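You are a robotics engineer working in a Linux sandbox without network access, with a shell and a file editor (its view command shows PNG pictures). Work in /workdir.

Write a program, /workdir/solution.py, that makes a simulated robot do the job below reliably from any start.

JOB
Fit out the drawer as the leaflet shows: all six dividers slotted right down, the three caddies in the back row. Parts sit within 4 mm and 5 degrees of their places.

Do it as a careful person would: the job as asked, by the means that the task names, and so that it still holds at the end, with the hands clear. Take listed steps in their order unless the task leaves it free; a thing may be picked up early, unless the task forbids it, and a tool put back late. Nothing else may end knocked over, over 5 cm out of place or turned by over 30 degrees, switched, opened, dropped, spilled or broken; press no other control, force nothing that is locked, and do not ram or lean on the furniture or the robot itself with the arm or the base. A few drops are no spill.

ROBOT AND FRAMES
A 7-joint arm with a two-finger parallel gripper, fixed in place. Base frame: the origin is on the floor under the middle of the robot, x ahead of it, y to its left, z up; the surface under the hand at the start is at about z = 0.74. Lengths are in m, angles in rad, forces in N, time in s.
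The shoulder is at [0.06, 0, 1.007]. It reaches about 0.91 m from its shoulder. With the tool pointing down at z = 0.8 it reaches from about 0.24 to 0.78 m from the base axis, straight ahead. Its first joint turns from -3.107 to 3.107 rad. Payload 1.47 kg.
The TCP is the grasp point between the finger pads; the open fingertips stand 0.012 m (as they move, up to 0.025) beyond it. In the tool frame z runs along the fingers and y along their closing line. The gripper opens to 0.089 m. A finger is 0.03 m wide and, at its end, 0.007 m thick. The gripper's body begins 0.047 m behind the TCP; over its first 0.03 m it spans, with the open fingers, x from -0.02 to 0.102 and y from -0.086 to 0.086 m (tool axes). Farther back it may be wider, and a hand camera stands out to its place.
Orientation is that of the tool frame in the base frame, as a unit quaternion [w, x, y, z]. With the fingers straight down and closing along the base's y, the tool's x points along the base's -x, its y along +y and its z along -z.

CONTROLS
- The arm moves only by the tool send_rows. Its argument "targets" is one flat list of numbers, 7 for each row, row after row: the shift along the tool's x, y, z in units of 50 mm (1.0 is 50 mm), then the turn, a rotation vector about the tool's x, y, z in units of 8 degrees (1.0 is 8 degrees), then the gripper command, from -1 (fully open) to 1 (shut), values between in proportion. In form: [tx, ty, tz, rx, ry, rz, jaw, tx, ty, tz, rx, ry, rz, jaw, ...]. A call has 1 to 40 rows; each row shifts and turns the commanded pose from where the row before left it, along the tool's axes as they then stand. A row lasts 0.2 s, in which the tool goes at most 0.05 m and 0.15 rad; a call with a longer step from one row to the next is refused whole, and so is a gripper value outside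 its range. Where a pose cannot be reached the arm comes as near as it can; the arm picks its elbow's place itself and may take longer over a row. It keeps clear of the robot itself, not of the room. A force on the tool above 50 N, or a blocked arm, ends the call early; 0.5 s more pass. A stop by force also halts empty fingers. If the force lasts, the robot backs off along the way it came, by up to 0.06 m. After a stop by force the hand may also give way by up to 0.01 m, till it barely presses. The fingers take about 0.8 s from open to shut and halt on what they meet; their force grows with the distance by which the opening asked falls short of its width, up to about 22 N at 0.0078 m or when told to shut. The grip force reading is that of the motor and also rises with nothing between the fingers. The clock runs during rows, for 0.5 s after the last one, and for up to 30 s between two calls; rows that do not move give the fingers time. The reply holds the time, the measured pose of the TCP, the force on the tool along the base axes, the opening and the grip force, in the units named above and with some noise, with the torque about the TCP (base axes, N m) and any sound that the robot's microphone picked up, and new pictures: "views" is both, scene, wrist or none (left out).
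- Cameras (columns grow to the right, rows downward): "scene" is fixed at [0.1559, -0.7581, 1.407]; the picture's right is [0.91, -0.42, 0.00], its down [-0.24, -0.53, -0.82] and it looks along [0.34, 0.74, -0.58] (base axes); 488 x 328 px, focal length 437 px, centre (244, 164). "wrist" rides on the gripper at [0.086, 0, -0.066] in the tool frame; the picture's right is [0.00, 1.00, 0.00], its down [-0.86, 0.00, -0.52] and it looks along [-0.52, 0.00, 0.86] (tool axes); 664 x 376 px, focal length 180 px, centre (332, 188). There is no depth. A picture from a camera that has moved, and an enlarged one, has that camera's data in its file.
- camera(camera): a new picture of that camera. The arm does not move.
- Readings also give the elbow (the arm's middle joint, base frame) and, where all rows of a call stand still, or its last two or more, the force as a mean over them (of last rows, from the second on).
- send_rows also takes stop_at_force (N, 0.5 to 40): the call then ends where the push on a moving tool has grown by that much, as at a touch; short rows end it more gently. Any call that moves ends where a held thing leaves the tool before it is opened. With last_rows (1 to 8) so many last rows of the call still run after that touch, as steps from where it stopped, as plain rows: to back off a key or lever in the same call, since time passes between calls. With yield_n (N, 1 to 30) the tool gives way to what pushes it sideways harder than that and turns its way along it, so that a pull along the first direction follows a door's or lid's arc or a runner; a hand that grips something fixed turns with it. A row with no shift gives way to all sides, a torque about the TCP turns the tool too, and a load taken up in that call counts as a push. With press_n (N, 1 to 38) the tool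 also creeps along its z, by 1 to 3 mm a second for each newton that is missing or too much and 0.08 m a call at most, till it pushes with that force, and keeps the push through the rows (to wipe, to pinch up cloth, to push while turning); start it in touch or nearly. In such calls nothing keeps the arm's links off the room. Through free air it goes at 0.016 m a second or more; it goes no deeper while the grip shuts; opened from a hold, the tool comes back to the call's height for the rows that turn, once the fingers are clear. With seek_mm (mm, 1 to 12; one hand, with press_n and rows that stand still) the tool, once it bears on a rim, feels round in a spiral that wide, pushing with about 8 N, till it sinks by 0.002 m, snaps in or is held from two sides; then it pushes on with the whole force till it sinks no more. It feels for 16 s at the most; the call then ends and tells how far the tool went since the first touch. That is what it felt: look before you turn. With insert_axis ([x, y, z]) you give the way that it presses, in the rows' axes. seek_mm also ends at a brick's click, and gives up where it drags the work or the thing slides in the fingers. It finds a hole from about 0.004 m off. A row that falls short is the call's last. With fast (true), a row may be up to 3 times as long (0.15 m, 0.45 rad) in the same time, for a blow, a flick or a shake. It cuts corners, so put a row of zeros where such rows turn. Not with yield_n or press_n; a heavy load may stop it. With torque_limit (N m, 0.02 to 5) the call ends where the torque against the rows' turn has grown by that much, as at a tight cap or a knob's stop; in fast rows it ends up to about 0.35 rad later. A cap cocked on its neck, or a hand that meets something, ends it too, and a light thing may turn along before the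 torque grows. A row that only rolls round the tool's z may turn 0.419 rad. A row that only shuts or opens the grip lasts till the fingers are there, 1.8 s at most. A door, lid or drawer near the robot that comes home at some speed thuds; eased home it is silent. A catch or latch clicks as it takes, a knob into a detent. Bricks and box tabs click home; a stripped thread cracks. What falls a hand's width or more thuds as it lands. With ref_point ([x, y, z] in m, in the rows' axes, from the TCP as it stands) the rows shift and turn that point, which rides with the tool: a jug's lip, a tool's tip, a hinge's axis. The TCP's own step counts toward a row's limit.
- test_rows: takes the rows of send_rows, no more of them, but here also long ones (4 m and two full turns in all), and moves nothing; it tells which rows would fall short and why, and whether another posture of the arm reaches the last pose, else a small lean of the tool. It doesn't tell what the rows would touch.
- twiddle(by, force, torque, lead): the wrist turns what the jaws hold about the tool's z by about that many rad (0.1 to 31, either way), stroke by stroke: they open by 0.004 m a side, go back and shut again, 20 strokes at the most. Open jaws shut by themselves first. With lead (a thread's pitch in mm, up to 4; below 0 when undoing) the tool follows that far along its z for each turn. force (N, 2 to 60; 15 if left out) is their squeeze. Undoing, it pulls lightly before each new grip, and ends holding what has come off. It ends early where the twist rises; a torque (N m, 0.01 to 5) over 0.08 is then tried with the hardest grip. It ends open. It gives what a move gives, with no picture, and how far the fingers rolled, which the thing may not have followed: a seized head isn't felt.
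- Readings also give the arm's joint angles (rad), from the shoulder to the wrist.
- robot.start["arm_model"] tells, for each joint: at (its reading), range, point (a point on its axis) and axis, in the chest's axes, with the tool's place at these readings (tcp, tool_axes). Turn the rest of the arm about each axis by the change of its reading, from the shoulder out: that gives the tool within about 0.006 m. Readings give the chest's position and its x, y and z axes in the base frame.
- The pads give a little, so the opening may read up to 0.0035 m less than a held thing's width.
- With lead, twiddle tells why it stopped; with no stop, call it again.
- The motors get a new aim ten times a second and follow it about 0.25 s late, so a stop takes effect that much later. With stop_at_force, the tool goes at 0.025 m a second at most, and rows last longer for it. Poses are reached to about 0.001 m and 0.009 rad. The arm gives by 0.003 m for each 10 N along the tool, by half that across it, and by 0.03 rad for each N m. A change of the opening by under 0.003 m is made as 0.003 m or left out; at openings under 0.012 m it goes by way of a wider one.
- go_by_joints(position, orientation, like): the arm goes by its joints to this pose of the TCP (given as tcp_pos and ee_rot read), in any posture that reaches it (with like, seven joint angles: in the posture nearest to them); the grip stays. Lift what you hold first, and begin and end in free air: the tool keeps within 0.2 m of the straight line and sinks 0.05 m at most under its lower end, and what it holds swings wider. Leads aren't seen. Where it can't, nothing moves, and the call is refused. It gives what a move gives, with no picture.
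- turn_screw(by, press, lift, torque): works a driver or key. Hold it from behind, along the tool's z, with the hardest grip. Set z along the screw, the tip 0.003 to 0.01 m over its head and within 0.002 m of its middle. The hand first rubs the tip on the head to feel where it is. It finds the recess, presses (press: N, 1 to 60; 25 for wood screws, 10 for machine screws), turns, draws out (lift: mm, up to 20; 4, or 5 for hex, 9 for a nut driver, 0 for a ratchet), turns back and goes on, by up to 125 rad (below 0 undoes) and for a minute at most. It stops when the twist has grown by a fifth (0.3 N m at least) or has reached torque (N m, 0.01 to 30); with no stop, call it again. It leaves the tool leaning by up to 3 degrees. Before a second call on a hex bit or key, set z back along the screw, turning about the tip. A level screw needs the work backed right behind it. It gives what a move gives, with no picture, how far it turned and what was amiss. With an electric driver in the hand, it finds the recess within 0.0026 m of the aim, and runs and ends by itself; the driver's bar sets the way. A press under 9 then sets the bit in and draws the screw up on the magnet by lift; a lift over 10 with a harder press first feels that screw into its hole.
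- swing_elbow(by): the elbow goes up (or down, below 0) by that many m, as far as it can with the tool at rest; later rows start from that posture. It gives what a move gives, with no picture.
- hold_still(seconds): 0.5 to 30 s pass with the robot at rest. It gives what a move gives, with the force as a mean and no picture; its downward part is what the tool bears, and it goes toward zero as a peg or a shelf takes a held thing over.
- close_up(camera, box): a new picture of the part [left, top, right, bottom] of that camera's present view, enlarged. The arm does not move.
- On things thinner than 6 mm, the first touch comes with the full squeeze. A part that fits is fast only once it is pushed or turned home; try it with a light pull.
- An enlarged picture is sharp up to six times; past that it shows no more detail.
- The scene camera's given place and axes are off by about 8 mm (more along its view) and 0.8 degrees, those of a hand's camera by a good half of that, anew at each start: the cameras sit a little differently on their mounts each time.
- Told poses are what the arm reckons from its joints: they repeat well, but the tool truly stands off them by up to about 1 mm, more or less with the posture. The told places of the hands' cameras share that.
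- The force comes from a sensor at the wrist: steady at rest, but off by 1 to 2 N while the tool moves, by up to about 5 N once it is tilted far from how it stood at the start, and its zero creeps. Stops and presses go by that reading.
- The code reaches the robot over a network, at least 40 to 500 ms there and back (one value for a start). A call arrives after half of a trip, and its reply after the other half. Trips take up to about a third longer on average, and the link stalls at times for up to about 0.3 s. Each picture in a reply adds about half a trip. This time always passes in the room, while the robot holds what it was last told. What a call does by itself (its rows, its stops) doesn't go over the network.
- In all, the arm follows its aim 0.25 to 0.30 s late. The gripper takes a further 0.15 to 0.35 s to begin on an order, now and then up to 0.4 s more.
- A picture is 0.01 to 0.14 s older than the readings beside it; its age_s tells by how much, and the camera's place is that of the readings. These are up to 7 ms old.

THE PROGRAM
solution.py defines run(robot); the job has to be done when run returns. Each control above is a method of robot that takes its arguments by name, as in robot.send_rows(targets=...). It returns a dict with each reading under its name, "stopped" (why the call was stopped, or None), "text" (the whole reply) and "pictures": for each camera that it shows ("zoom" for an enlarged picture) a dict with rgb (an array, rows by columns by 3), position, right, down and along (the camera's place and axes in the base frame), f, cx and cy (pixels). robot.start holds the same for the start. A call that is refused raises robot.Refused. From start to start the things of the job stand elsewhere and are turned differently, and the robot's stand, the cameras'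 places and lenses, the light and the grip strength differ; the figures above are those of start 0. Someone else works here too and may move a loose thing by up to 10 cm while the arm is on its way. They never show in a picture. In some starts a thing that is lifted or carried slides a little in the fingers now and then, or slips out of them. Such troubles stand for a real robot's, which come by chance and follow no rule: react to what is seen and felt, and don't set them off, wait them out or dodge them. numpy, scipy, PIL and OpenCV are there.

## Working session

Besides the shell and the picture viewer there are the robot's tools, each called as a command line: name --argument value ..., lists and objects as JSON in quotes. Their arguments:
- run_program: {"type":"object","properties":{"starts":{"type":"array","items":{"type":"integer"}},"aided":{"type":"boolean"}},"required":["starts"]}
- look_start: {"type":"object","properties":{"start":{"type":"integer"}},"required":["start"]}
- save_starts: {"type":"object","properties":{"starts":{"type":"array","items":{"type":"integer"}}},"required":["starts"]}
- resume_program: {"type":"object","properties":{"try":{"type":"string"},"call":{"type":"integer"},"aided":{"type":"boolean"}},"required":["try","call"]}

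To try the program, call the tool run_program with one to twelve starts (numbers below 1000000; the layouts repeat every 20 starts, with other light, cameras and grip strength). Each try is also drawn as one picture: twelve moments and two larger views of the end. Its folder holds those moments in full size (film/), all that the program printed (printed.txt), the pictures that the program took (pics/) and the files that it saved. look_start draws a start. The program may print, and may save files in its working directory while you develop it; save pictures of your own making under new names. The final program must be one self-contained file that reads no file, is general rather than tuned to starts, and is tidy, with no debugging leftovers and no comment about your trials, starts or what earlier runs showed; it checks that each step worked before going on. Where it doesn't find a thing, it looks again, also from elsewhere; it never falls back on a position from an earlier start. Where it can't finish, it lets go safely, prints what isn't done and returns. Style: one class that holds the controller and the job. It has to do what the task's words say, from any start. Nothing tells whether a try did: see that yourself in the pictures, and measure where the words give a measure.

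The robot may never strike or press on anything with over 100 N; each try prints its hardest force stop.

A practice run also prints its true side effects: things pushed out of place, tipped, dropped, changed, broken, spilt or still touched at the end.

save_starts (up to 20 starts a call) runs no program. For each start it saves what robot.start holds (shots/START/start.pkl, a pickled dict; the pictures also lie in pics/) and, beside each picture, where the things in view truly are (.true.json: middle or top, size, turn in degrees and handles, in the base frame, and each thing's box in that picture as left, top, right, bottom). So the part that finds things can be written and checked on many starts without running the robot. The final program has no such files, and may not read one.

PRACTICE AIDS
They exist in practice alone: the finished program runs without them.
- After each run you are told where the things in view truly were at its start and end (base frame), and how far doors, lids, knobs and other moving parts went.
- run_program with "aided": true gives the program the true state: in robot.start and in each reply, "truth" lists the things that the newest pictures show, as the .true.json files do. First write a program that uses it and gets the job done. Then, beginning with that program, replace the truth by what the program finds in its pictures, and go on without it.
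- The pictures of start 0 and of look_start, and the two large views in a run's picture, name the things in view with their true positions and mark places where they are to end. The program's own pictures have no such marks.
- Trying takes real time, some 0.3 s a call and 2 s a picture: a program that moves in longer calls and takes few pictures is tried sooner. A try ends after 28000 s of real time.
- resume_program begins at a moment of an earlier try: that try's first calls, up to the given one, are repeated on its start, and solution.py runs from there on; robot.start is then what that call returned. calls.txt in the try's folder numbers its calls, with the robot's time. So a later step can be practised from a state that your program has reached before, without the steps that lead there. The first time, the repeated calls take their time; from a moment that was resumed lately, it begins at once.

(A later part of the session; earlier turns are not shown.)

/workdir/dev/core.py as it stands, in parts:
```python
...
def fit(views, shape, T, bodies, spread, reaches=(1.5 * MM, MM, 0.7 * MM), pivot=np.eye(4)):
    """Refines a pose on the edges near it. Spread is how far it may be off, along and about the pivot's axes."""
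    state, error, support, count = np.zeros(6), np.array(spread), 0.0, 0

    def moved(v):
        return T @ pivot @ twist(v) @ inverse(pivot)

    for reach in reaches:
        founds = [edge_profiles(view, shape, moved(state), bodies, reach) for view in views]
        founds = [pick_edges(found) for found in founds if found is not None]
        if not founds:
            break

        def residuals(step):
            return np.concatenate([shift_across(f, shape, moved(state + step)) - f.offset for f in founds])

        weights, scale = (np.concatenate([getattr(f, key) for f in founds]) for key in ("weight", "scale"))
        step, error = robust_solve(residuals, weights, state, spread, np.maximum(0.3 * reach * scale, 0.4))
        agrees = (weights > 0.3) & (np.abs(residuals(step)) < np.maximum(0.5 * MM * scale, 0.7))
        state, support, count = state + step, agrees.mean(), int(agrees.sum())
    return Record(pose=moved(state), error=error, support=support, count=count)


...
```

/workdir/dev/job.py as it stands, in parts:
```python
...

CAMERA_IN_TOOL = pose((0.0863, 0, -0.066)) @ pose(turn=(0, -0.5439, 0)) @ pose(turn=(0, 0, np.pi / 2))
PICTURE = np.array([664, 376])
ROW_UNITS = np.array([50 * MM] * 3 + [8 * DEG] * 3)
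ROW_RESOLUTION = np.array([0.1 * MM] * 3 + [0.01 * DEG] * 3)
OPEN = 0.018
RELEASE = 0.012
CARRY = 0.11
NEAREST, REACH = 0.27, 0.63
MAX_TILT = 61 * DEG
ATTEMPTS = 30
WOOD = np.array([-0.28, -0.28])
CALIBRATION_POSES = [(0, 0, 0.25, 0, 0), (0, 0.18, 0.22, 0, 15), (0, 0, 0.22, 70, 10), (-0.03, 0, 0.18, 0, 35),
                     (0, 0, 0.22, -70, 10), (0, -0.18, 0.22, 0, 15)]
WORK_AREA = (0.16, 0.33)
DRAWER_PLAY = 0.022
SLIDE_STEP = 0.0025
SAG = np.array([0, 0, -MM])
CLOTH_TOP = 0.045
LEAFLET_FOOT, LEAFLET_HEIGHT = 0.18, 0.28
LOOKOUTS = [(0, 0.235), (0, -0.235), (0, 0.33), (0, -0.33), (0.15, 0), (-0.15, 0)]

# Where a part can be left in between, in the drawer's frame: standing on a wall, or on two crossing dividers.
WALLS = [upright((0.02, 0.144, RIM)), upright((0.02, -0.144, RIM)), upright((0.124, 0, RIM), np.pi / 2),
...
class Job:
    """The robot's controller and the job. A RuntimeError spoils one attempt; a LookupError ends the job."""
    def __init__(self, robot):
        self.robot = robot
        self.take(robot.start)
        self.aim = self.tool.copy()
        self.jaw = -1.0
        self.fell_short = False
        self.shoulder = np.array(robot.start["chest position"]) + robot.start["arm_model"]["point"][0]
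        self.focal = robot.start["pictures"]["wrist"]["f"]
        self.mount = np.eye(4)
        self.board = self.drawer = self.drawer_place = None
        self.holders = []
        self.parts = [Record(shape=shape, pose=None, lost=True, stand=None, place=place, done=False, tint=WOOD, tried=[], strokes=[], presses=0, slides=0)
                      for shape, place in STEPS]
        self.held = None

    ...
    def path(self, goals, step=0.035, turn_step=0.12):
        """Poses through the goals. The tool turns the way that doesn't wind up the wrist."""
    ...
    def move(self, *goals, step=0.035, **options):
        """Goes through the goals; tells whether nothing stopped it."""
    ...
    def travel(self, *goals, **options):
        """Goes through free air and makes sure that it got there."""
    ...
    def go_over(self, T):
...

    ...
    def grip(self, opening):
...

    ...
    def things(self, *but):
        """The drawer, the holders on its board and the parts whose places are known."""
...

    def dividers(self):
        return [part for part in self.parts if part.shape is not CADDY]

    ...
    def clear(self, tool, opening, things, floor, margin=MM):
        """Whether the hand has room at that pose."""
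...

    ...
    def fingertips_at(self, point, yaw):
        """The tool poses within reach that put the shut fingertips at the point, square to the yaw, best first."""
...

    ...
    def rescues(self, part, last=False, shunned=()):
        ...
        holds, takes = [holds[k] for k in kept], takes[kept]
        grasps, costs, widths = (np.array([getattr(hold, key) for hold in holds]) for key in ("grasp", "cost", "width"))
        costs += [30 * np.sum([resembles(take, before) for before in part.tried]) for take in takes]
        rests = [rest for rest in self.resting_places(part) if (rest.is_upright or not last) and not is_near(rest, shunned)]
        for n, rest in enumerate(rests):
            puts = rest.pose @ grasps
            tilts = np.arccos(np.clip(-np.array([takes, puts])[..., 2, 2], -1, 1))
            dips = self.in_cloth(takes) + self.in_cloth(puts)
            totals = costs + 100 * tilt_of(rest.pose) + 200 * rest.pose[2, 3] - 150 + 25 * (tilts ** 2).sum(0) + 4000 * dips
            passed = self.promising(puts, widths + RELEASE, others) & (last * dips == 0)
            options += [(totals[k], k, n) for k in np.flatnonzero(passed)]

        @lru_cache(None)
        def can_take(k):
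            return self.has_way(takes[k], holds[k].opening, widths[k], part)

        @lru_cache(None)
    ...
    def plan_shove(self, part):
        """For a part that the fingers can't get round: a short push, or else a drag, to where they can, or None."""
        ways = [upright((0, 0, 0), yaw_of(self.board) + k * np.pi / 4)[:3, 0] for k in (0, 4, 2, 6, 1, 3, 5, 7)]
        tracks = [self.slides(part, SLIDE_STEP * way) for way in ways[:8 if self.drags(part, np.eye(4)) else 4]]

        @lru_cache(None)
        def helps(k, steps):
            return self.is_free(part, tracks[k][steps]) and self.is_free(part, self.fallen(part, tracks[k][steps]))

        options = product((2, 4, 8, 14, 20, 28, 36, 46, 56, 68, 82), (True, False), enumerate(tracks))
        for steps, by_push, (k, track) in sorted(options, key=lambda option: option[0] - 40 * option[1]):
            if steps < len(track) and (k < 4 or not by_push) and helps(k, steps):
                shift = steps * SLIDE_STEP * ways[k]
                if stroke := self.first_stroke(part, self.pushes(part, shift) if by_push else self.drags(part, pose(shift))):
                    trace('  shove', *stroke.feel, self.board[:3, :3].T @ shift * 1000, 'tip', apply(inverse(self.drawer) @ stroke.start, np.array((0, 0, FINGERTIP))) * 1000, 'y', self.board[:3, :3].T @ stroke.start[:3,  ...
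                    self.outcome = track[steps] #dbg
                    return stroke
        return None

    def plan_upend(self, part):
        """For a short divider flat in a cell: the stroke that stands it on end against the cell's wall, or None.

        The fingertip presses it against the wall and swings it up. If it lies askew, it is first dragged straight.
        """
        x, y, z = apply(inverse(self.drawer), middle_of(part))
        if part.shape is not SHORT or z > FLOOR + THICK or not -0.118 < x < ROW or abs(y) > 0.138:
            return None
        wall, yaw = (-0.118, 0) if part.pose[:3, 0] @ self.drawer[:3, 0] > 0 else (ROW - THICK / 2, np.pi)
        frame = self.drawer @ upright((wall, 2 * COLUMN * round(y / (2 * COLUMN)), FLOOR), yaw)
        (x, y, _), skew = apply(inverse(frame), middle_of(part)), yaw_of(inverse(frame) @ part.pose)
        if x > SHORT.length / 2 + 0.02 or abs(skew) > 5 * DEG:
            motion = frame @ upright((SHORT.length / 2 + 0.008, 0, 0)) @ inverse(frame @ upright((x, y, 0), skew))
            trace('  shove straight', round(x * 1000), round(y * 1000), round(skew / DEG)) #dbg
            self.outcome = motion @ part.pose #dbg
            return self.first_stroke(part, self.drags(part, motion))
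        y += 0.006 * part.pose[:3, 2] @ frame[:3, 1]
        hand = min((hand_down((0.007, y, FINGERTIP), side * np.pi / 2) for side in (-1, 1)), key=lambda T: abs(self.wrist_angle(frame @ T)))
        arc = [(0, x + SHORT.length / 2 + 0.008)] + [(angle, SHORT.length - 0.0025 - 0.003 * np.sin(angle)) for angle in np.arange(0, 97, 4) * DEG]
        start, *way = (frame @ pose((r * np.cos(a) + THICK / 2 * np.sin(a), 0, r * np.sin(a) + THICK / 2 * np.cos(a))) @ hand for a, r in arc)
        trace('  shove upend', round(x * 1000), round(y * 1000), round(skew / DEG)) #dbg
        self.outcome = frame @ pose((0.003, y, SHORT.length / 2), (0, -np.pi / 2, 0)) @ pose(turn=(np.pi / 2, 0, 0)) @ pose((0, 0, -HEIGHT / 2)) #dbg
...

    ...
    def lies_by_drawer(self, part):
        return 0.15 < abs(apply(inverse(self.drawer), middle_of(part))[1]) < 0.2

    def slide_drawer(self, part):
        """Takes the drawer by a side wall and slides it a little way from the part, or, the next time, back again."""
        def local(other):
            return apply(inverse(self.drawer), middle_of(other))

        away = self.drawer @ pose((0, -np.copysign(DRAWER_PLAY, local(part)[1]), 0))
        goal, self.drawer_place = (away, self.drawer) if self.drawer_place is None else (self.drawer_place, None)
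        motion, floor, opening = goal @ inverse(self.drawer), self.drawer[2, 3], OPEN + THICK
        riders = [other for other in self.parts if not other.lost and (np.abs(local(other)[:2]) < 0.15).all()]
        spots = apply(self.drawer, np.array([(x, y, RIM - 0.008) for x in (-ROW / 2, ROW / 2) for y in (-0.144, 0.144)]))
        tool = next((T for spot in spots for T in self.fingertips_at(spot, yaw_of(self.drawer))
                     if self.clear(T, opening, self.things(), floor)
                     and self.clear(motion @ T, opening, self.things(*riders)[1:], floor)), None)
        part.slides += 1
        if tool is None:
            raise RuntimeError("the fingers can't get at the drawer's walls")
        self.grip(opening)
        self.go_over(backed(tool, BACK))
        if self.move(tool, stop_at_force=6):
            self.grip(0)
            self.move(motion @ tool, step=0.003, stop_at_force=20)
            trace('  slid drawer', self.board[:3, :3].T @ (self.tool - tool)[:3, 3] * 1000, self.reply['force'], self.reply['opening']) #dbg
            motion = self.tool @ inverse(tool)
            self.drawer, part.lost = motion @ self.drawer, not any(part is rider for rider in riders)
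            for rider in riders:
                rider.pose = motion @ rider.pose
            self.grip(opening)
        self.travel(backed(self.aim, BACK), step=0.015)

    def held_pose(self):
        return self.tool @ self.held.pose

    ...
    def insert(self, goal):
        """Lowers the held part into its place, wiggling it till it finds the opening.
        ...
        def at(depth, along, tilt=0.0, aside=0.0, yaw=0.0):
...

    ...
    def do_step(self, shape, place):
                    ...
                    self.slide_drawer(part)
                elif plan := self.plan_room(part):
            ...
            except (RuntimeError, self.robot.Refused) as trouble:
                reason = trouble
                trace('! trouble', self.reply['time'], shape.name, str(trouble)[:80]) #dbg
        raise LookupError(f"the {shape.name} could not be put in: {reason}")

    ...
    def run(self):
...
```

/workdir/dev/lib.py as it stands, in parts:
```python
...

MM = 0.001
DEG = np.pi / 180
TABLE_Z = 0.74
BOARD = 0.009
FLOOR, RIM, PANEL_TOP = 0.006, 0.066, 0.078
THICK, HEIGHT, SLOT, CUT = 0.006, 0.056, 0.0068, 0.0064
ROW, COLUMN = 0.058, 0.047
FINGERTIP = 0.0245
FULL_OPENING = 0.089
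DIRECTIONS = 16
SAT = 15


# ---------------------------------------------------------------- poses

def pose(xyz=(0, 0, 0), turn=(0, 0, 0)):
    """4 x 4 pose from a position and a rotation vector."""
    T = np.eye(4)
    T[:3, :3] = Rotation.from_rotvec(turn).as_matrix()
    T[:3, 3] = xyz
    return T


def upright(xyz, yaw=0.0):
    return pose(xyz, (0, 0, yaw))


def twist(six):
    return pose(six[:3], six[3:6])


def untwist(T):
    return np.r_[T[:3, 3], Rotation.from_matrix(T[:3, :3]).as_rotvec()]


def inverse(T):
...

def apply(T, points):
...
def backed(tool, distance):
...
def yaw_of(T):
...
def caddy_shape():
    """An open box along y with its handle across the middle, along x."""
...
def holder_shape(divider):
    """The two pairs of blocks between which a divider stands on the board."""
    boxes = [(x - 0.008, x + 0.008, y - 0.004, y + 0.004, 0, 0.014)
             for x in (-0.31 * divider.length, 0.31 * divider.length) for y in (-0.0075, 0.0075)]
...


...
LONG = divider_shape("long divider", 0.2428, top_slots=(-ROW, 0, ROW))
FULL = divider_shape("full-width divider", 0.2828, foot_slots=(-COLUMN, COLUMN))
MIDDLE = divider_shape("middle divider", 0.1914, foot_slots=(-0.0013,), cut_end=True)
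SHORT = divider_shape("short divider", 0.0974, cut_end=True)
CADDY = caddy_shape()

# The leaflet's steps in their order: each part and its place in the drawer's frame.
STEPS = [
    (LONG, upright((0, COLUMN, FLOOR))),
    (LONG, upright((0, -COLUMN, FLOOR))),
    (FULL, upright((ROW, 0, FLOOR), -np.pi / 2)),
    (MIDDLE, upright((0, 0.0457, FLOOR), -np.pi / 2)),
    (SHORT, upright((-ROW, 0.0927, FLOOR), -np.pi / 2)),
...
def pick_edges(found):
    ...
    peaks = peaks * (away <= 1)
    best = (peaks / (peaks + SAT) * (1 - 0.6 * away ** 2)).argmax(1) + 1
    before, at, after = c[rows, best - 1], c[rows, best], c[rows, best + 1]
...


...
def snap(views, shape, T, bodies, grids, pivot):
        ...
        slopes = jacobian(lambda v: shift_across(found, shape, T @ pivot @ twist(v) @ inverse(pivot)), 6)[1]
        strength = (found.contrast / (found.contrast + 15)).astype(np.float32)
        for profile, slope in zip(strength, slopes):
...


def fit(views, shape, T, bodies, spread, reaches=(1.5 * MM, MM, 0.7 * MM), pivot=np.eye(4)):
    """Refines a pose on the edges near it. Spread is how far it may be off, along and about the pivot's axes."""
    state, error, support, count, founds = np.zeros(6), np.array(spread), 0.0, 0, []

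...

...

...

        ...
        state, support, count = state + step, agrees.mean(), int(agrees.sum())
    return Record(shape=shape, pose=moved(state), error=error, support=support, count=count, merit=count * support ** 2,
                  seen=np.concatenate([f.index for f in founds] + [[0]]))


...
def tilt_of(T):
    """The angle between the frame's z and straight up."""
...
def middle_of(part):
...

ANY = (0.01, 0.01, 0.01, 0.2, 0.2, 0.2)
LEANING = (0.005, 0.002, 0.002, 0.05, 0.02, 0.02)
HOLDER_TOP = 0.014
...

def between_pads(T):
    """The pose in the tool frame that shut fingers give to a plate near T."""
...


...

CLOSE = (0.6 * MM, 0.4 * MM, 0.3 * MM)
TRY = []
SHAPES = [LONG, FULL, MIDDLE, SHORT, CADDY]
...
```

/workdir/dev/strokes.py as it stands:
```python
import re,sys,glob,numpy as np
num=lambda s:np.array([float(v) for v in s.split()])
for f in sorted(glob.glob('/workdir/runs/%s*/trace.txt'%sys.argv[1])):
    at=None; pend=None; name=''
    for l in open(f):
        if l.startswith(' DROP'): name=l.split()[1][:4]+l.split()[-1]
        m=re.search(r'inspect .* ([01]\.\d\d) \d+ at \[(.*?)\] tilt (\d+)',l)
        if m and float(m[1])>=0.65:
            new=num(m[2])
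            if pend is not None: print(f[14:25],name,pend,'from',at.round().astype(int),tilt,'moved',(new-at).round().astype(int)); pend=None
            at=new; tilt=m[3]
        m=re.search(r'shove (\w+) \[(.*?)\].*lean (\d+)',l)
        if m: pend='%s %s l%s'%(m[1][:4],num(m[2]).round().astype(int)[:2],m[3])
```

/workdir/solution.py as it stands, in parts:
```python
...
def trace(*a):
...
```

resume_program --try "047_start7" --call 651 --aided true

```text
start 7: the program ran to its end; ended at 2190 s after 252 calls; force stops 0; side effects: none; picture: runs/049_start7/film.png
truly, at the start (base frame, m): long divider middle [0.337, 0.511, 0.777], turned 45.0 degrees; long divider middle [0.366, 0.483, 0.777], turned 45.0 degrees; full-width divider middle [0.394, 0.454, 0.777], turned 45.0 degrees; middle divider middle [0.661, 0.188, 0.777], turned 45.0 degrees; short divider middle [0.632, 0.11, 0.777], turned 45.0 degrees; short divider middle [0.738, 0.216, 0.777], turned 45.0 degrees; oak caddy middle [0.645, 0.04, 0.788], turned 45.0 degrees; oak caddy middle [0.727, 0.122, 0.788], turned 45.0 degrees; oak caddy middle [0.809, 0.204, 0.788], turned 45.0 degrees; grooved drawer middle [0.522, 0.318, 0.788], turned -45.0 degrees; parts board middle [0.537, 0.311, 0.751], turned -45.0 degrees
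truly, at the end (base frame, m): long divider middle [0.563, 0.304, 0.783], turned 46.0 degrees; long divider middle [0.496, 0.37, 0.783], turned -134.0 degrees; full-width divider middle [0.57, 0.378, 0.783], turned -44.0 degrees; middle divider middle [0.497, 0.369, 0.783], turned -44.0 degrees; short divider middle [0.423, 0.36, 0.783], turned -44.0 degrees; short divider middle [0.555, 0.23, 0.783], turned 136.0 degrees; oak caddy middle [0.645, 0.04, 0.788], turned 45.0 degrees; grooved drawer middle [0.517, 0.324, 0.788], turned -44.0 degrees; parts board middle [0.537, 0.311, 0.751], turned -45.0 degrees; orange t-shirt middle [0.86, 0.018, 0.759], its own corners (two of the hem, then the upper outer ends) [[0.877, 0.101, 0.742], [0.899, 0.107, 0.742], [0.921, 0.009, 0.741], [0.938, 0.029, 0.742]], the middle of its top edge [0.8, -0.057, 0.761], 23% lying open
STEP DONE
! end: calls 252 pics 65 time 2189.6 cpu 209
```

```bash
cd /workdir; cat /tmp/t22_out.txt; cat runs/049_start7/trace.txt | grep -e DROP -e 'rescue cost' -e shove -e slid -e inspect -e '^!' -e stroke -e search -e '   drawer' -e stop | sed -e 's/inspect \[[^]]*\]/inspect/' | cut -c1-170 | head -100
```

```text
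0 {'R.': 17, 'SR.': 14, '.': 5, 'MSR.': 2, 'SRR.': 1, 'MR.': 1}
1 {'R.': 13, '.': 10, 'SR.': 9, 'RR.': 6, 'SRR.': 2}
2 {'R.': 23, '.': 9, 'RR.': 6, 'SRR.': 1, 'SR.': 1}
3 {'R.': 14, '.': 10, 'SR.': 9, 'RR.': 7}
4 {'RR.': 9, 'R.': 8, 'DUR.': 6, 'SRR.': 6, '.': 5, 'SR.': 5, 'DX': 1}
5 {'SRR.': 11, '.': 9, 'R.': 8, 'RR.': 5, 'DRR.': 3, 'MMMX': 1, 'MR.': 1, 'SR.': 1, 'MRR.': 1}
6 {'.': 27, 'R.': 13}
7 {'.': 31, 'R.': 9}
8 {'.': 25, 'R.': 15}
fail 2 of 360 worst time 91
    drawer [-0.11 -0.98 -0.43  0.53 -0.47  2.85] 0.95 437 [0.14 0.17 0.31]
  search ['0.86 177 0.40', '0.86 175 0.40', '0.86 175 0.40', '0.86 175 0.40', '0.85 173 0.40']
    drawer [-0.11 -1.14 -0.35  0.13 -0.42  2.36] 1.00 94 [0.5  0.13 0.26]
  inspect 0.93 198 at [  33.59 -191.28   11.7 ] tilt 46
  slid drawer [-1.66 15.97 -0.34] [4.9, -5.7, 0.5] 0.0121
    drawer [-0.83 15.39 -0.05  1.26 -1.43 -2.73] 0.97 503 [0.13 0.12 0.27]
  search ['0.85 192 0.48', '0.85 201 0.47', '0.85 199 0.47', '0.85 199 0.47', '0.86 203 0.47']
    drawer [-0.83 15.44 -0.11  0.88 -1.02 -3.4 ] 1.00 87 [0.5  0.13 0.26]
  inspect 0.98 182 at [  33.13 -207.76   22.86] tilt 111
  shove stop_at_force [-20.     0.     0.01] tip [ 103.6 -199.4   21.8] y [-0. -1.  0.] lean 15 to [  14.45 -208.06   22.02] 110
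    stroke [1.1, -1.1, 1.0] [0.38 0.54 0.07]
    drawer [-0.71 15.29 -0.08  0.18 -1.26 -3.15] 0.93 568 [0.1  0.12 0.23]
  search ['0.82 155 0.45', '0.82 153 0.45', '0.82 155 0.45', '0.82 153 0.45', '0.81 151 0.45']
    drawer [-0.71 15.19  0.08 -0.63 -1.14 -3.31] 1.00 86 [0.5  0.12 0.25]
  inspect 0.93 176 at [   5.61 -206.71   16.32] tilt 99
  shove press_n [  0.   -35.     0.02] tip [   6.7  -179.12   19.71] y [-0.03 -1.    0.  ] lean 0 to [   6.31 -240.85   13.76] 94
    stroke [-2.6, 0.8, 5.2] [ 0.4   0.81 -2.23]
    drawer [-0.89 15.28  0.1  -0.3  -0.56 -3.57] 0.96 463 [0.14 0.14 0.28]
  search ['0.92 259 0.63', '0.92 259 0.63', '0.92 259 0.63', '0.92 259 0.63', '0.92 257 0.63']
    drawer [-0.9  14.98  0.34 -1.23 -0.73 -3.33] 1.00 87 [0.5  0.12 0.25]
  inspect 0.81 198 at [   6.01 -227.13   11.03] tilt 90
  shove press_n [  0. -10.   0.] tip [   7.35 -199.17   19.05] y [-0.05 -1.    0.  ] lean 0 to [   6.8  -233.39   11.81] 90
    stroke [-2.2, 0.2, 4.4] [ 0.63  0.81 -1.94]
    drawer [-0.88 15.37 -0.12  0.66 -1.04 -2.84] 0.95 473 [0.14 0.13 0.27]
  search ['0.90 243 0.62', '0.90 243 0.62', '0.90 243 0.62', '0.90 243 0.62', '0.90 243 0.62']
    drawer [-0.88 15.63 -0.47  0.75 -0.77 -3.12] 1.00 85 [0.5  0.12 0.25]
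  inspect 0.77 189 at [   6.29 -227.76   11.2 ] tilt 90
  shove press_n [20.   -0.   -0.01] tip [   7.4  -199.77   19.23] y [-0.04 -1.    0.  ] lean 0 to [  20.63 -228.13   13.55] 90
    stroke [-1.7, -2.3, 5.8] [-0.04 -0.21  2.08]
    drawer [-0.94 15.22  0.18 -0.27 -0.67 -3.66] 0.96 506 [0.13 0.13 0.27]
  search ['0.83 190 0.60', '0.82 188 0.60', '0.82 188 0.60', '0.82 188 0.60', '0.82 188 0.60']
    drawer [-0.94 15.36  0.08 -0.77 -0.61 -3.6 ] 1.00 87 [0.5  0.13 0.26]
  inspect 0.84 207 at [  22.99 -226.71   12.56] tilt 90
  rescue cost 201 rest tilt 90 [29. 75. 65.] w 56 open 0.064 tilts [13, 0] tcp [ 36.   -19.83  28.  ] z [0. 1. 0.]
   stop 101 1851.9 MAIN/do_step/rescue/take_hold/move stopped in row 3: the force on the tool changed by as much a []
! trouble 1854.0 short divider the fingers met something on their way to the short divider
    drawer [-0.94 14.9   0.14 -1.09 -0.45 -3.57] 1.00 88 [0.5  0.13 0.25]
  inspect 0.89 217 at [  23.   -226.73   13.48] tilt 90
  shove stop_at_force [35.   -0.   -0.01] tip [ -45.09 -205.      2.71] y [-0. -1.  0.] lean 0 to [  45.14 -225.91   16.89] 90
    stroke [0.2, -0.6, 0.7] [-0.   -0.49 -0.03]
    drawer [-0.76 15.37  0.4   1.18 -1.24 -3.18] 0.96 489 [0.13 0.15 0.3 ]
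  search ['0.86 209 0.53', '0.85 207 0.53', '0.85 207 0.53', '0.85 207 0.53', '0.86 209 0.53']
    drawer [-0.69 15.31 -0.24 -0.41 -0.02 -3.45] 0.99 91 [0.26 0.17 0.32]
  inspect 0.98 166 at [  75.18 -209.51   22.2 ] tilt 109
  rescue cost -14 rest tilt 0 [ 24.13 212.04   0.44] w 55 open 0.063 tilts [15, 15] tcp [  0.   -32.79  33.33] z [ 0.    0.26 -0.97]
   stop 135 1938.6 _run_code/MAIN/do_step/put_down/move stopped in row 12: the force on the tool changed by as much  []
    drawer [-0.75 15.44  0.06 -0.45  0.06 -3.52] 0.99 91 [0.26 0.17 0.32]
  inspect 0.98 166 at [  75.13 -209.35   22.4 ] tilt 109
  rescue cost -19 rest tilt 0 [-49.01 211.65   0.23] w 6 open 0.014 tilts [0, 0] tcp [ 0.   0.  68.5] z [ 0.  0. -1.]
   stop 154 1992.0 _run_code/MAIN/do_step/put_down/move stopped in row 11: the force on the tool changed by as much  []
    drawer [-0.75 15.37 -0.29 -0.42 -0.18 -3.28] 0.99 93 [0.25 0.17 0.32]
  inspect 0.98 164 at [  75.07 -209.4    22.41] tilt 109
  shove press_n [-24.75 -24.75   0.02] tip [  71.67 -183.1    21.43] y [-0.99 -0.11  0.  ] lean 15 to [  48.47 -214.89   24.36] 112
    stroke [1.5, -0.2, 6.6] [ 3.77 -0.24  3.26]
    drawer [-0.61 15.41  0.04  0.87 -0.92 -3.  ] 0.97 471 [0.14 0.15 0.29]
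  search ['0.89 228 0.71', '0.89 233 0.71', '0.89 230 0.70', '0.88 225 0.70', '0.88 206 0.70']
    drawer [-0.6  15.43 -0.08  0.5  -0.55 -3.66] 1.00 89 [0.5  0.14 0.26]
  inspect 0.82 174 at [  52.46 -235.11   16.77] tilt 90
  rescue cost 199 rest tilt 90 [ 29. -75.  65.] w 56 open 0.064 tilts [0, 0] tcp [-36.   -19.83  28.  ] z [0. 1. 0.]
   stop 188 2074.1 _run_code/MAIN/do_step/put_down/move stopped in row 12: the force on the tool changed by as much  []
    drawer [-0.9  15.31 -0.29  0.05  0.03 -3.69] 0.99 130 [0.18 0.15 0.32]
  inspect 0.94 202 at [ 30.16 -74.01  65.28] tilt 90
  rescue cost 76 rest tilt 0 [  20. -144.   66.] w 6 open 0.031 tilts [45, 0] tcp [ 0.   0.  65.5] z [ 0.  0. -1.]
   stop 206 2106.4 _run_code/MAIN/do_step/put_down/move stopped in row 12: the force on the tool changed by as much  []
    drawer [-0.69 15.3   0.43 -1.69 -0.06 -3.12] 0.98 99 [0.38 0.13 0.32]
  inspect 0.99 176 at [  20.13 -143.79   65.96] tilt 1
    drawer [-0.81 15.16 -0.27 -0.57  1.13 -3.82] 0.93 728 [0.06 0.09 0.1 ]
    drawer [-1.   15.16 -0.17  0.34  1.37 -4.12] 0.86 430 [0.08 0.11 0.1 ]
   stop 230 2145.9 _run_code/MAIN/do_step/insert/move stopped in row 10: the force on the tool changed by as much  []
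    drawer [-1.19 15.32 -0.14 -0.08 -0.97 -2.66] 0.87 314 [0.09 0.08 0.19]
  inspect 1.00 143 at [-58.33 -92.55   6.14] tilt 0
  slid drawer [ 3.29 -8.85 -0.76] [-6.4, 3.7, 2.6] 0.0121
    drawer [ 0.22  7.65 -0.02  0.24 -0.81 11.83] 0.87 311 [0.09 0.08 0.19]
  inspect 0.99 141 at [-58.3  -92.61   6.26] tilt 0
! end: calls 252 pics 65 time 2189.6 cpu 209
```

```bash
cd /workdir/dev; python - <<'EOF'
s=open('lib.py').read()
head_old=s[s.index('MM = 0.001'):s.index('# ---------------------------------------------------------------- poses')]
head_new='''MM = 0.001
DEG = np.pi / 180

# The drawer and its parts. Heights count from the drawer's underside, which lies on a board on the table.
TABLE_Z, BOARD = 0.74, 0.009
FLOOR, RIM, PANEL_TOP = 0.006, 0.066, 0.078
THICK, HEIGHT, SLOT, CUT = 0.006, 0.056, 0.0068, 0.0064
ROW, COLUMN, SIDE = 0.058, 0.047, 0.15

# Their surroundings, in the drawer's frame.
HOLDER_TOP, CLOTH_TOP = 0.014, 0.045
BOARD_ENDS = (-0.311, 0.283)
GROUND = np.array([[(-0.186, 0.163), BOARD_ENDS, (-0.1, 0)], [(-1, 1), (-1, 1), (-0.1, -BOARD)]])
WORK_AREA = (0.16, 0.33)
LEAFLET_FOOT, LEAFLET_HEIGHT = 0.18, 0.28

FINGERTIP, FULL_OPENING = 0.0245, 0.089

# How far a pose may be off before it is fitted to pictures, along and about its axes.
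STILL = (0.0005, 0.0005, 0.0005, 0.002, 0.002, 0.002)
STANDING = (0.01, 0.01, 0.001, 0.002, 0.002, 0.05)
SLIDING = (0.01, 0.01, 0.003, 0.002, 0.002, 0.05)
NUDGED = (0.003, 0.003, 0.003, 0.03, 0.03, 0.03)
LEANING = (0.005, 0.002, 0.002, 0.05, 0.02, 0.02)
FREE = (0.01, 0.01, 0.005, 0.03, 0.02, 0.05)
ANY = (0.01, 0.01, 0.01, 0.2, 0.2, 0.2)

DIRECTIONS = 16  # of edges in an edge map
CLEAR_CONTRAST = 15  # above this, more contrast adds little
CLOSE = (0.6 * MM, 0.4 * MM, 0.3 * MM)  # how far round its edges a held part is looked for
SEARCH_RADIUS = 0.17


'''
s=s.replace(head_old,head_new)
s=s.replace("(peaks + SAT)","(peaks + CLEAR_CONTRAST)").replace("(found.contrast + 15)","(found.contrast + CLEAR_CONTRAST)")
s=s.replace("y + 0.004, 0, 0.014)","y + 0.004, 0, HOLDER_TOP)")
s=s.replace(''', merit=count * support ** 2,
                  seen=np.concatenate([f.index for f in founds] + [[0]]))''',', merit=count * support ** 2)')
s=s.replace("    state, error, support, count, founds = np.zeros(6), np.array(spread), 0.0, 0, []","    state, error, support, count = np.zeros(6), np.array(spread), 0.0, 0")
a=s.index("ANY = (0.01, 0.01, 0.01, 0.2, 0.2, 0.2)\nLEANING"); b=s.index("def between_pads")
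s=s[:a]+s[b:]
s=s[:s.index("CLOSE = (0.6 * MM, 0.4 * MM, 0.3 * MM)\nTRY")].rstrip()+"\n"
s=s.replace("CADDY = caddy_shape()\n","CADDY = caddy_shape()\nSHAPES = [LONG, FULL, MIDDLE, SHORT, CADDY]\n")
open('lib.py','w').write(s)

s=open('job.py').read()
a=s.index("CAMERA_IN_TOOL ="); b=s.index("# Where a part can be left in between")
s=s[:a]+'''CAMERA_IN_TOOL = pose((0.0863, 0, -0.066)) @ pose(turn=(0, -0.5439, 0)) @ pose(turn=(0, 0, np.pi / 2))
PICTURE = np.array([664, 376])
ROW_UNITS = np.array([50 * MM] * 3 + [8 * DEG] * 3)
ROW_RESOLUTION = np.array([0.1 * MM] * 3 + [0.01 * DEG] * 3)
NEAREST, REACH = 0.27, 0.63  # of the tool to the base's axis; of the wrist from the shoulder
MAX_TILT = 61 * DEG
OPEN, RELEASE = 0.018, 0.012  # the opening that goes round a divider; how much wider the fingers go to let go
BACK = 0.045  # length of the straight way to and from a grip
CARRY = 0.11  # height of a carried part above the board
SLIDE_STEP, SAG = 0.0025, np.array([0, 0, -MM])  # how a sliding part is followed in a plan
DRAWER_PLAY = 0.022  # how far the drawer can slide sideways without meeting a holder
ATTEMPTS = 30
WOOD = np.array([-0.28, -0.28])  # a part's tint until it has been seen

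# Poses of the hand over the drawer (x, y, z, turn, lean) that show where its camera sits, and spots to look at.
CALIBRATION_POSES = [(0, 0, 0.25, 0, 0), (0, 0.18, 0.22, 0, 15), (0, 0, 0.22, 70, 10), (-0.03, 0, 0.18, 0, 35),
                     (0, 0, 0.22, -70, 10), (0, -0.18, 0.22, 0, 15)]
LOOKOUTS = [(0, 0.235), (0, -0.235), (0, 0.33), (0, -0.33), (0.15, 0), (-0.15, 0)]

'''+s[b:]
s=s.replace("100 * tilt_of(rest.pose) + 200 * rest.pose[2, 3] - 150 + 25","100 * tilt_of(rest.pose) + 200 * (rest.pose[2, 3] - TABLE_Z) + 25")
s=s.replace("(k < 4 or not by_push) and helps","(not by_push or k < 4 and steps > 2) and helps")
s=s.replace("return 0.15 < abs(apply(inverse(self.drawer), middle_of(part))[1]) < 0.2","return SIDE < abs(self.in_drawer(part)[1]) < SIDE + 0.05")
a=s.index("    def slide_drawer(self, part):"); b=s.index("    def held_pose(self):")
s=s[:a]+'''    def slide_drawer(self, part):
        """Takes the drawer by a side wall and slides it a little way from the part, or, the next time, back again."""
        away = self.drawer @ pose((0, -np.copysign(DRAWER_PLAY, self.in_drawer(part)[1]), 0))
        goal, self.drawer_place = (away, self.drawer) if self.drawer_place is None else (self.drawer_place, None)
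        motion, floor, opening = goal @ inverse(self.drawer), self.drawer[2, 3], OPEN + THICK
        riders = [other for other in self.parts if not other.lost and np.abs(self.in_drawer(other)[:2]).max() < SIDE]
        spots = apply(self.drawer, np.array(list(product((-ROW / 2, ROW / 2), (-0.144, 0.144), (RIM - 0.008,)))))
        tool = next((T for spot in spots for T in self.fingertips_at(spot, yaw_of(self.drawer))
                     if self.clear(T, opening, self.things(), floor)
                     and self.clear(motion @ T, opening, self.things(*riders)[1:], floor)), None)
        part.slides += 1
        if tool is None:
            raise RuntimeError("the fingers can't get at the drawer's walls")
        self.grip(opening)
        self.go_over(backed(tool, BACK))
        if self.move(tool, stop_at_force=6):
            self.grip(0)
            if self.move(motion @ tool, step=0.003, stop_at_force=20):
                lag = (self.aim - self.tool)[:3, 3] * (1, 1, 0)
                self.move(pose(lag) @ self.aim, step=0.003, stop_at_force=10)
            trace('  slid drawer', self.board[:3, :3].T @ (self.tool - tool)[:3, 3] * 1000, self.reply['force'], self.reply['opening']) #dbg
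            motion = pose((self.tool - tool)[:3, 3] * (1, 1, 0))
            self.drawer, part.lost = motion @ self.drawer, not any(part is rider for rider in riders)
            for rider in riders:
                rider.pose = motion @ rider.pose
            self.move(motion @ tool)
            self.grip(opening)
        self.travel(backed(self.aim, BACK), step=0.015)

'''+s[b:]
s=s.replace('''    def dividers(self):
''','''    def in_drawer(self, part):
        """The part's middle in the drawer's frame."""
        return apply(inverse(self.drawer), middle_of(part))

    def dividers(self):
''')
s=s.replace("        x, y, z = apply(inverse(self.drawer), middle_of(part))\n","        x, y, z = self.in_drawer(part)\n")
s=s.replace('''                reason = trouble
''','''                reason = trouble
                print(f"Trying the {shape.name} again: {trouble}.")
''')
s=s.replace('''        self.parts = [Record(shape=shape, pose=None, lost=True, stand=None, place=place, done=False, tint=WOOD, tried=[], strokes=[], presses=0, slides=0)
                      for shape, place in STEPS]''','''        self.parts = [Record(shape=shape, place=place, pose=None, stand=None, tint=WOOD, lost=True, done=False,
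                             tried=[], strokes=[], presses=0, slides=0) for shape, place in STEPS]''')
open('job.py','w').write(s)
open('release.py','w').write('''import re
lines=[l for f in ('lib.py','job.py') for l in open('/workdir/dev/'+f) if '#dbg' not in l]
s=''.join(lines).rstrip()+'\\n\\n\\ndef run(robot):\\n    Job(robot).run()\\n'
s=re.sub(r'\\n\\n\\n+(    def |    # ---|    @)',r'\\n\\n\\1',s)
s=re.sub(r'\\n\\n\\n\\n+','\\n\\n\\n',s)
open('/workdir/solution.py','w').write(s)
''')
EOF
python release.py; cd /tmp; python -m pyflakes /workdir/solution.py; python -c "import sys; sys.path.insert(0,'/workdir'); import solution"; wc -l /workdir/solution.py; awk 'length>120' /workdir/solution.py | wc -l; awk 'length>130' /workdir/solution.py | wc -l; grep -n -e trace -e dbg -e truth /workdir/solution.py; ls -ld --time-style=full-iso /workdir/runs/023_start*/printed.txt /workdir/runs/022*/printed.txt | cut -c30-100
```

```text
1691 /workdir/solution.py
40
16
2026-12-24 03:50:55.559812089 +0000 /workdir/runs/022_start11/printed.t
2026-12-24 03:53:04.771806286 +0000 /workdir/runs/022_start5/printed.tx
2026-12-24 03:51:48.147809728 +0000 /workdir/runs/022_start7/printed.tx
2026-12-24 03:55:22.035800122 +0000 /workdir/runs/022_start8/printed.tx
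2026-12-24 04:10:38.515758964 +0000 /workdir/runs/023_start20/printed.t
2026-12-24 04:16:14.623743870 +0000 /workdir/runs/023_start21/printed.t
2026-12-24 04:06:36.867769816 +0000 /workdir/runs/023_start22/printed.t
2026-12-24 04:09:38.971761638 +0000 /workdir/runs/023_start23/printed.t
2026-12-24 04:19:42.687734526 +0000 /workdir/runs/023_start24/printed.t
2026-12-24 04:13:42.739750691 +0000 /workdir/runs/023_start25/printed.t
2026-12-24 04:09:36.443761752 +0000 /workdir/runs/023_start26/printed.t
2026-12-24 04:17:24.099740750 +0000 /workdir/runs/023_start27/printed.t
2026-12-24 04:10:50.579758422 +0000 /workdir/runs/023_start28/printed.t
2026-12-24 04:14:05.059749688 +0000 /workdir/runs/023_start29/printed.t
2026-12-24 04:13:29.771751273 +0000 /workdir/runs/023_start30/printed.t
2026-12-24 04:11:11.827757468 +0000 /workdir/runs/023_start31/printed.t
python3.13: No module named pyflakes
```

```bash
cd /workdir/dev; grep -n '.\{121,\}' lib.py job.py | grep -v '#dbg'; python - <<'EOF'
import ast,re,collections
src=open('/workdir/solution.py').read(); t=ast.parse(src)
words=collections.Counter(re.findall(r'\w+',src))
names=[]
for n in ast.walk(t):
    if isinstance(n,(ast.FunctionDef,ast.ClassDef)): names.append(n.name)
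    if isinstance(n,(ast.Import,ast.ImportFrom)): names+=[a.asname or a.name for a in n.names]
for n in t.body:
    if isinstance(n,ast.Assign): names+=[x.id for x in ast.walk(n.targets[0]) if isinstance(x,ast.Name)]
print('unused',[n for n in names if words[n]<2])
for f in ast.walk(t):
    if isinstance(f,ast.FunctionDef):
        st={x.id for x in ast.walk(f) if isinstance(x,ast.Name) and isinstance(x.ctx,ast.Store)}|{a.arg for a in f.args.args}
        ld={x.id for x in ast.walk(f) if isinstance(x,ast.Name) and isinstance(x.ctx,ast.Load)}
        if st-ld-{'_'}: print(f.name,st-ld-{'_'})
EOF
```

```text
lib.py:194:    edges += [edge for edge in plate_edges(handle + [(-a, z) for a, z in handle[::-1]]) if max(edge[0][2], edge[1][2]) > rim]
lib.py:260:    finger = [surface(box, 0.005) for box in ((-0.015, 0.015, 0, 0.0065, -0.008, 0), (-0.015, 0.015, 0, 0.0135, -0.045, -0.008))]
lib.py:459:    sides = [cv2.remap(size, columns + s * np.cos(across), rows + s * np.sin(across), cv2.INTER_LINEAR) for s in (-1, 1)]
lib.py:494:            column, row = (np.clip(flat[:, k] * view.focal + view.centre[k] + 0.5, 0, corner[k]).astype(int) for k in (0, 1))
lib.py:579:            fits += [fit([view], DRAWER, T @ turn, [], (0.02,) * 5 + (0.05,), (0.004, 0.003, 0.002, MM), pose((0, 0, RIM)))
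lib.py:763:        if overlaps(Record(shape=shape, pose=T), known) or inside(apply(T, shape.edges[:, 0]), [(GROUND, board)], -tolerance).any():
lib.py:771:        return islice(filter(is_possible, best_poses(views, shape, poses[above_table & in_line_with_board], 150)), count)
job.py:133:        return self.board[2, 3] + np.minimum(2 * (apply(inverse(self.board), points)[..., 0] - LEAFLET_FOOT), LEAFLET_HEIGHT)
job.py:195:        tools = np.array([hand_down(eye + k * inward, heading, lean * DEG) for k, lean in zip(steps, leans)]) @ pose(-CAMERA_IN_TOOL[:3, 3])
job.py:271:        guess = snap(views, shape, guess, bodies, {0: span(0.006, MM), 1: span(0.006, MM), 2: span(0.004, MM)}, np.eye(4))
job.py:319:            self.go_to_see(apply(upright(middle_of(part), heading), np.array((0.3 * shape.length, side * 0.05, 0.2))), heading)
job.py:358:                seen = fit(views, part.shape, snap(views, part.shape, part.pose, bodies, grids, np.eye(4)), bodies, NUDGED)
job.py:380:            points = hand_points(opening)[::stride] @ tools[group, :3, :3].transpose(0, 2, 1) + tools[group, None, :3, 3]
job.py:387:        tools = [backed(hand_down(point, yaw + k * np.pi / 2, lean * DEG), FINGERTIP) for lean in (0, 15, 30, 45) for k in range(4)]
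job.py:397:        for lean, side, along, turn in product((0, 10, 20, 30, 40, 45), turns, (0, 0.021, 0.03)[:1 + 2 * (shape is MIDDLE)], turns):
job.py:401:            cost = lean + 1000 * along + 5000 * max(stretch - REACH, 0) + 3 * sum(self.wrist_angle(T) ** 2 for T in tools)
job.py:413:        gaps = [stand @ pose((side * (0.064 - shape.length / 2), 0, 0)) for kind, stand in stands if kind is LONG for side in (-1, 1)]
job.py:415:            spots = gaps + [stand for kind, stand in stands if kind is CADDY] + [self.drawer @ CROSSING] * self.is_divided()
job.py:417:            options = product([spot @ upright((0, 0, 0), k * np.pi / 2) for spot in spots for k in range(4)], level + sides, level)
job.py:432:        """Whether a tilted hand can come to that pose, shut to the width and leave, keeping off cloths and the leaflet."""
job.py:443:        """For each tool pose, how deep the fingertips dip into the room beyond the board's ends, where the shirts lie."""
job.py:468:        rests = [rest for rest in self.resting_places(part) if (rest.is_upright or not last) and not is_near(rest, shunned)]
job.py:473:            totals = costs + 100 * tilt_of(rest.pose) + 200 * (rest.pose[2, 3] - TABLE_Z) + 25 * (tilts ** 2).sum(0) + 4000 * dips
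job.py:497:            take, put, load = part.pose @ hold.approach, rest.pose @ hold.grasp, Record(part=part, pose=inverse(hold.grasp))
job.py:505:        others = [other for other in self.parts if not (other is part or other.done or other.lost) and is_near(other, [part])]
job.py:517:            stroke.mark = np.r_[middle_of(part) / 0.02, 2 * unit((poses[-1] - poses[0])[:3, 3]), stroke.feel.get("press_n", 0)]
job.py:518:            if (sum(np.linalg.norm(stroke.mark - before) < 1 for before in part.strokes) < 2 and self.has_way(stroke.start, 0, 0, part)
job.py:537:        return [Record(start=tool, way=[pose(shift + 0.02 * unit(shift)) @ tool], recoil=0.004 * unit(shift), feel={"stop_at_force": 5})
job.py:544:        tools = [T for height in (0.008, 0.013) for T in self.fingertips_at(middle_of(part) + (0, 0, height), yaw_of(part.pose))]
job.py:545:        return [Record(start=T, way=[T] * 5 + [motion @ T], recoil=np.zeros(3), feel={"press_n": 4}) for T in tools if T[2, 2] < -0.8]
job.py:582:                if stroke := self.first_stroke(part, self.pushes(part, shift) if by_push else self.drags(part, pose(shift))):
job.py:605:        hand = min((hand_down((0.007, y, FINGERTIP), side * np.pi / 2) for side in (-1, 1)), key=lambda T: abs(self.wrist_angle(frame @ T)))
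job.py:606:        arc = [(0, x + SHORT.length / 2 + 0.008)] + [(angle, SHORT.length - 0.0025 - 0.003 * np.sin(angle)) for angle in np.arange(0, 97, 4) * DEG]
job.py:607:        start, *way = (frame @ pose((r * np.cos(a) + THICK / 2 * np.sin(a), 0, r * np.sin(a) + THICK / 2 * np.cos(a))) @ hand for a, r in arc)
job.py:621:        self.held = Record(part=part, origin=part.pose, rest=None, pose=inverse(grasp), width=width, unloaded=self.reply["force"][2])
job.py:668:        self.take_hold(part, hold.grasp, hold.width, hold.opening, raised(backed(take, BACK), 0.02), backed(take, BACK), take)
job.py:770:                feel(*[at(0.009 * t - 0.002, along + 0.0008 * np.cos(25 * t), aside=0.0008 * np.sin(25 * t)) for t in np.linspace(0, 1, 25)])
job.py:811:        spots = [rest.pose for rest in self.resting_places(held.part) if rest.is_upright] + [held.origin] * (held.part.shape is CADDY)
job.py:813:                   key=lambda T: apart(held.part.shape, T, now) + 50 * max(self.stretch(T @ inverse(held.pose)) - REACH, 0))
job.py:851:                   key=lambda part: np.inf if part.pose is None else np.linalg.norm(middle_of(part) - (self.drawer @ place)[:3, 3]))
unused ['__init__']
clear {'self'}
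supposing {'self'}
rescues {'cost'}
```

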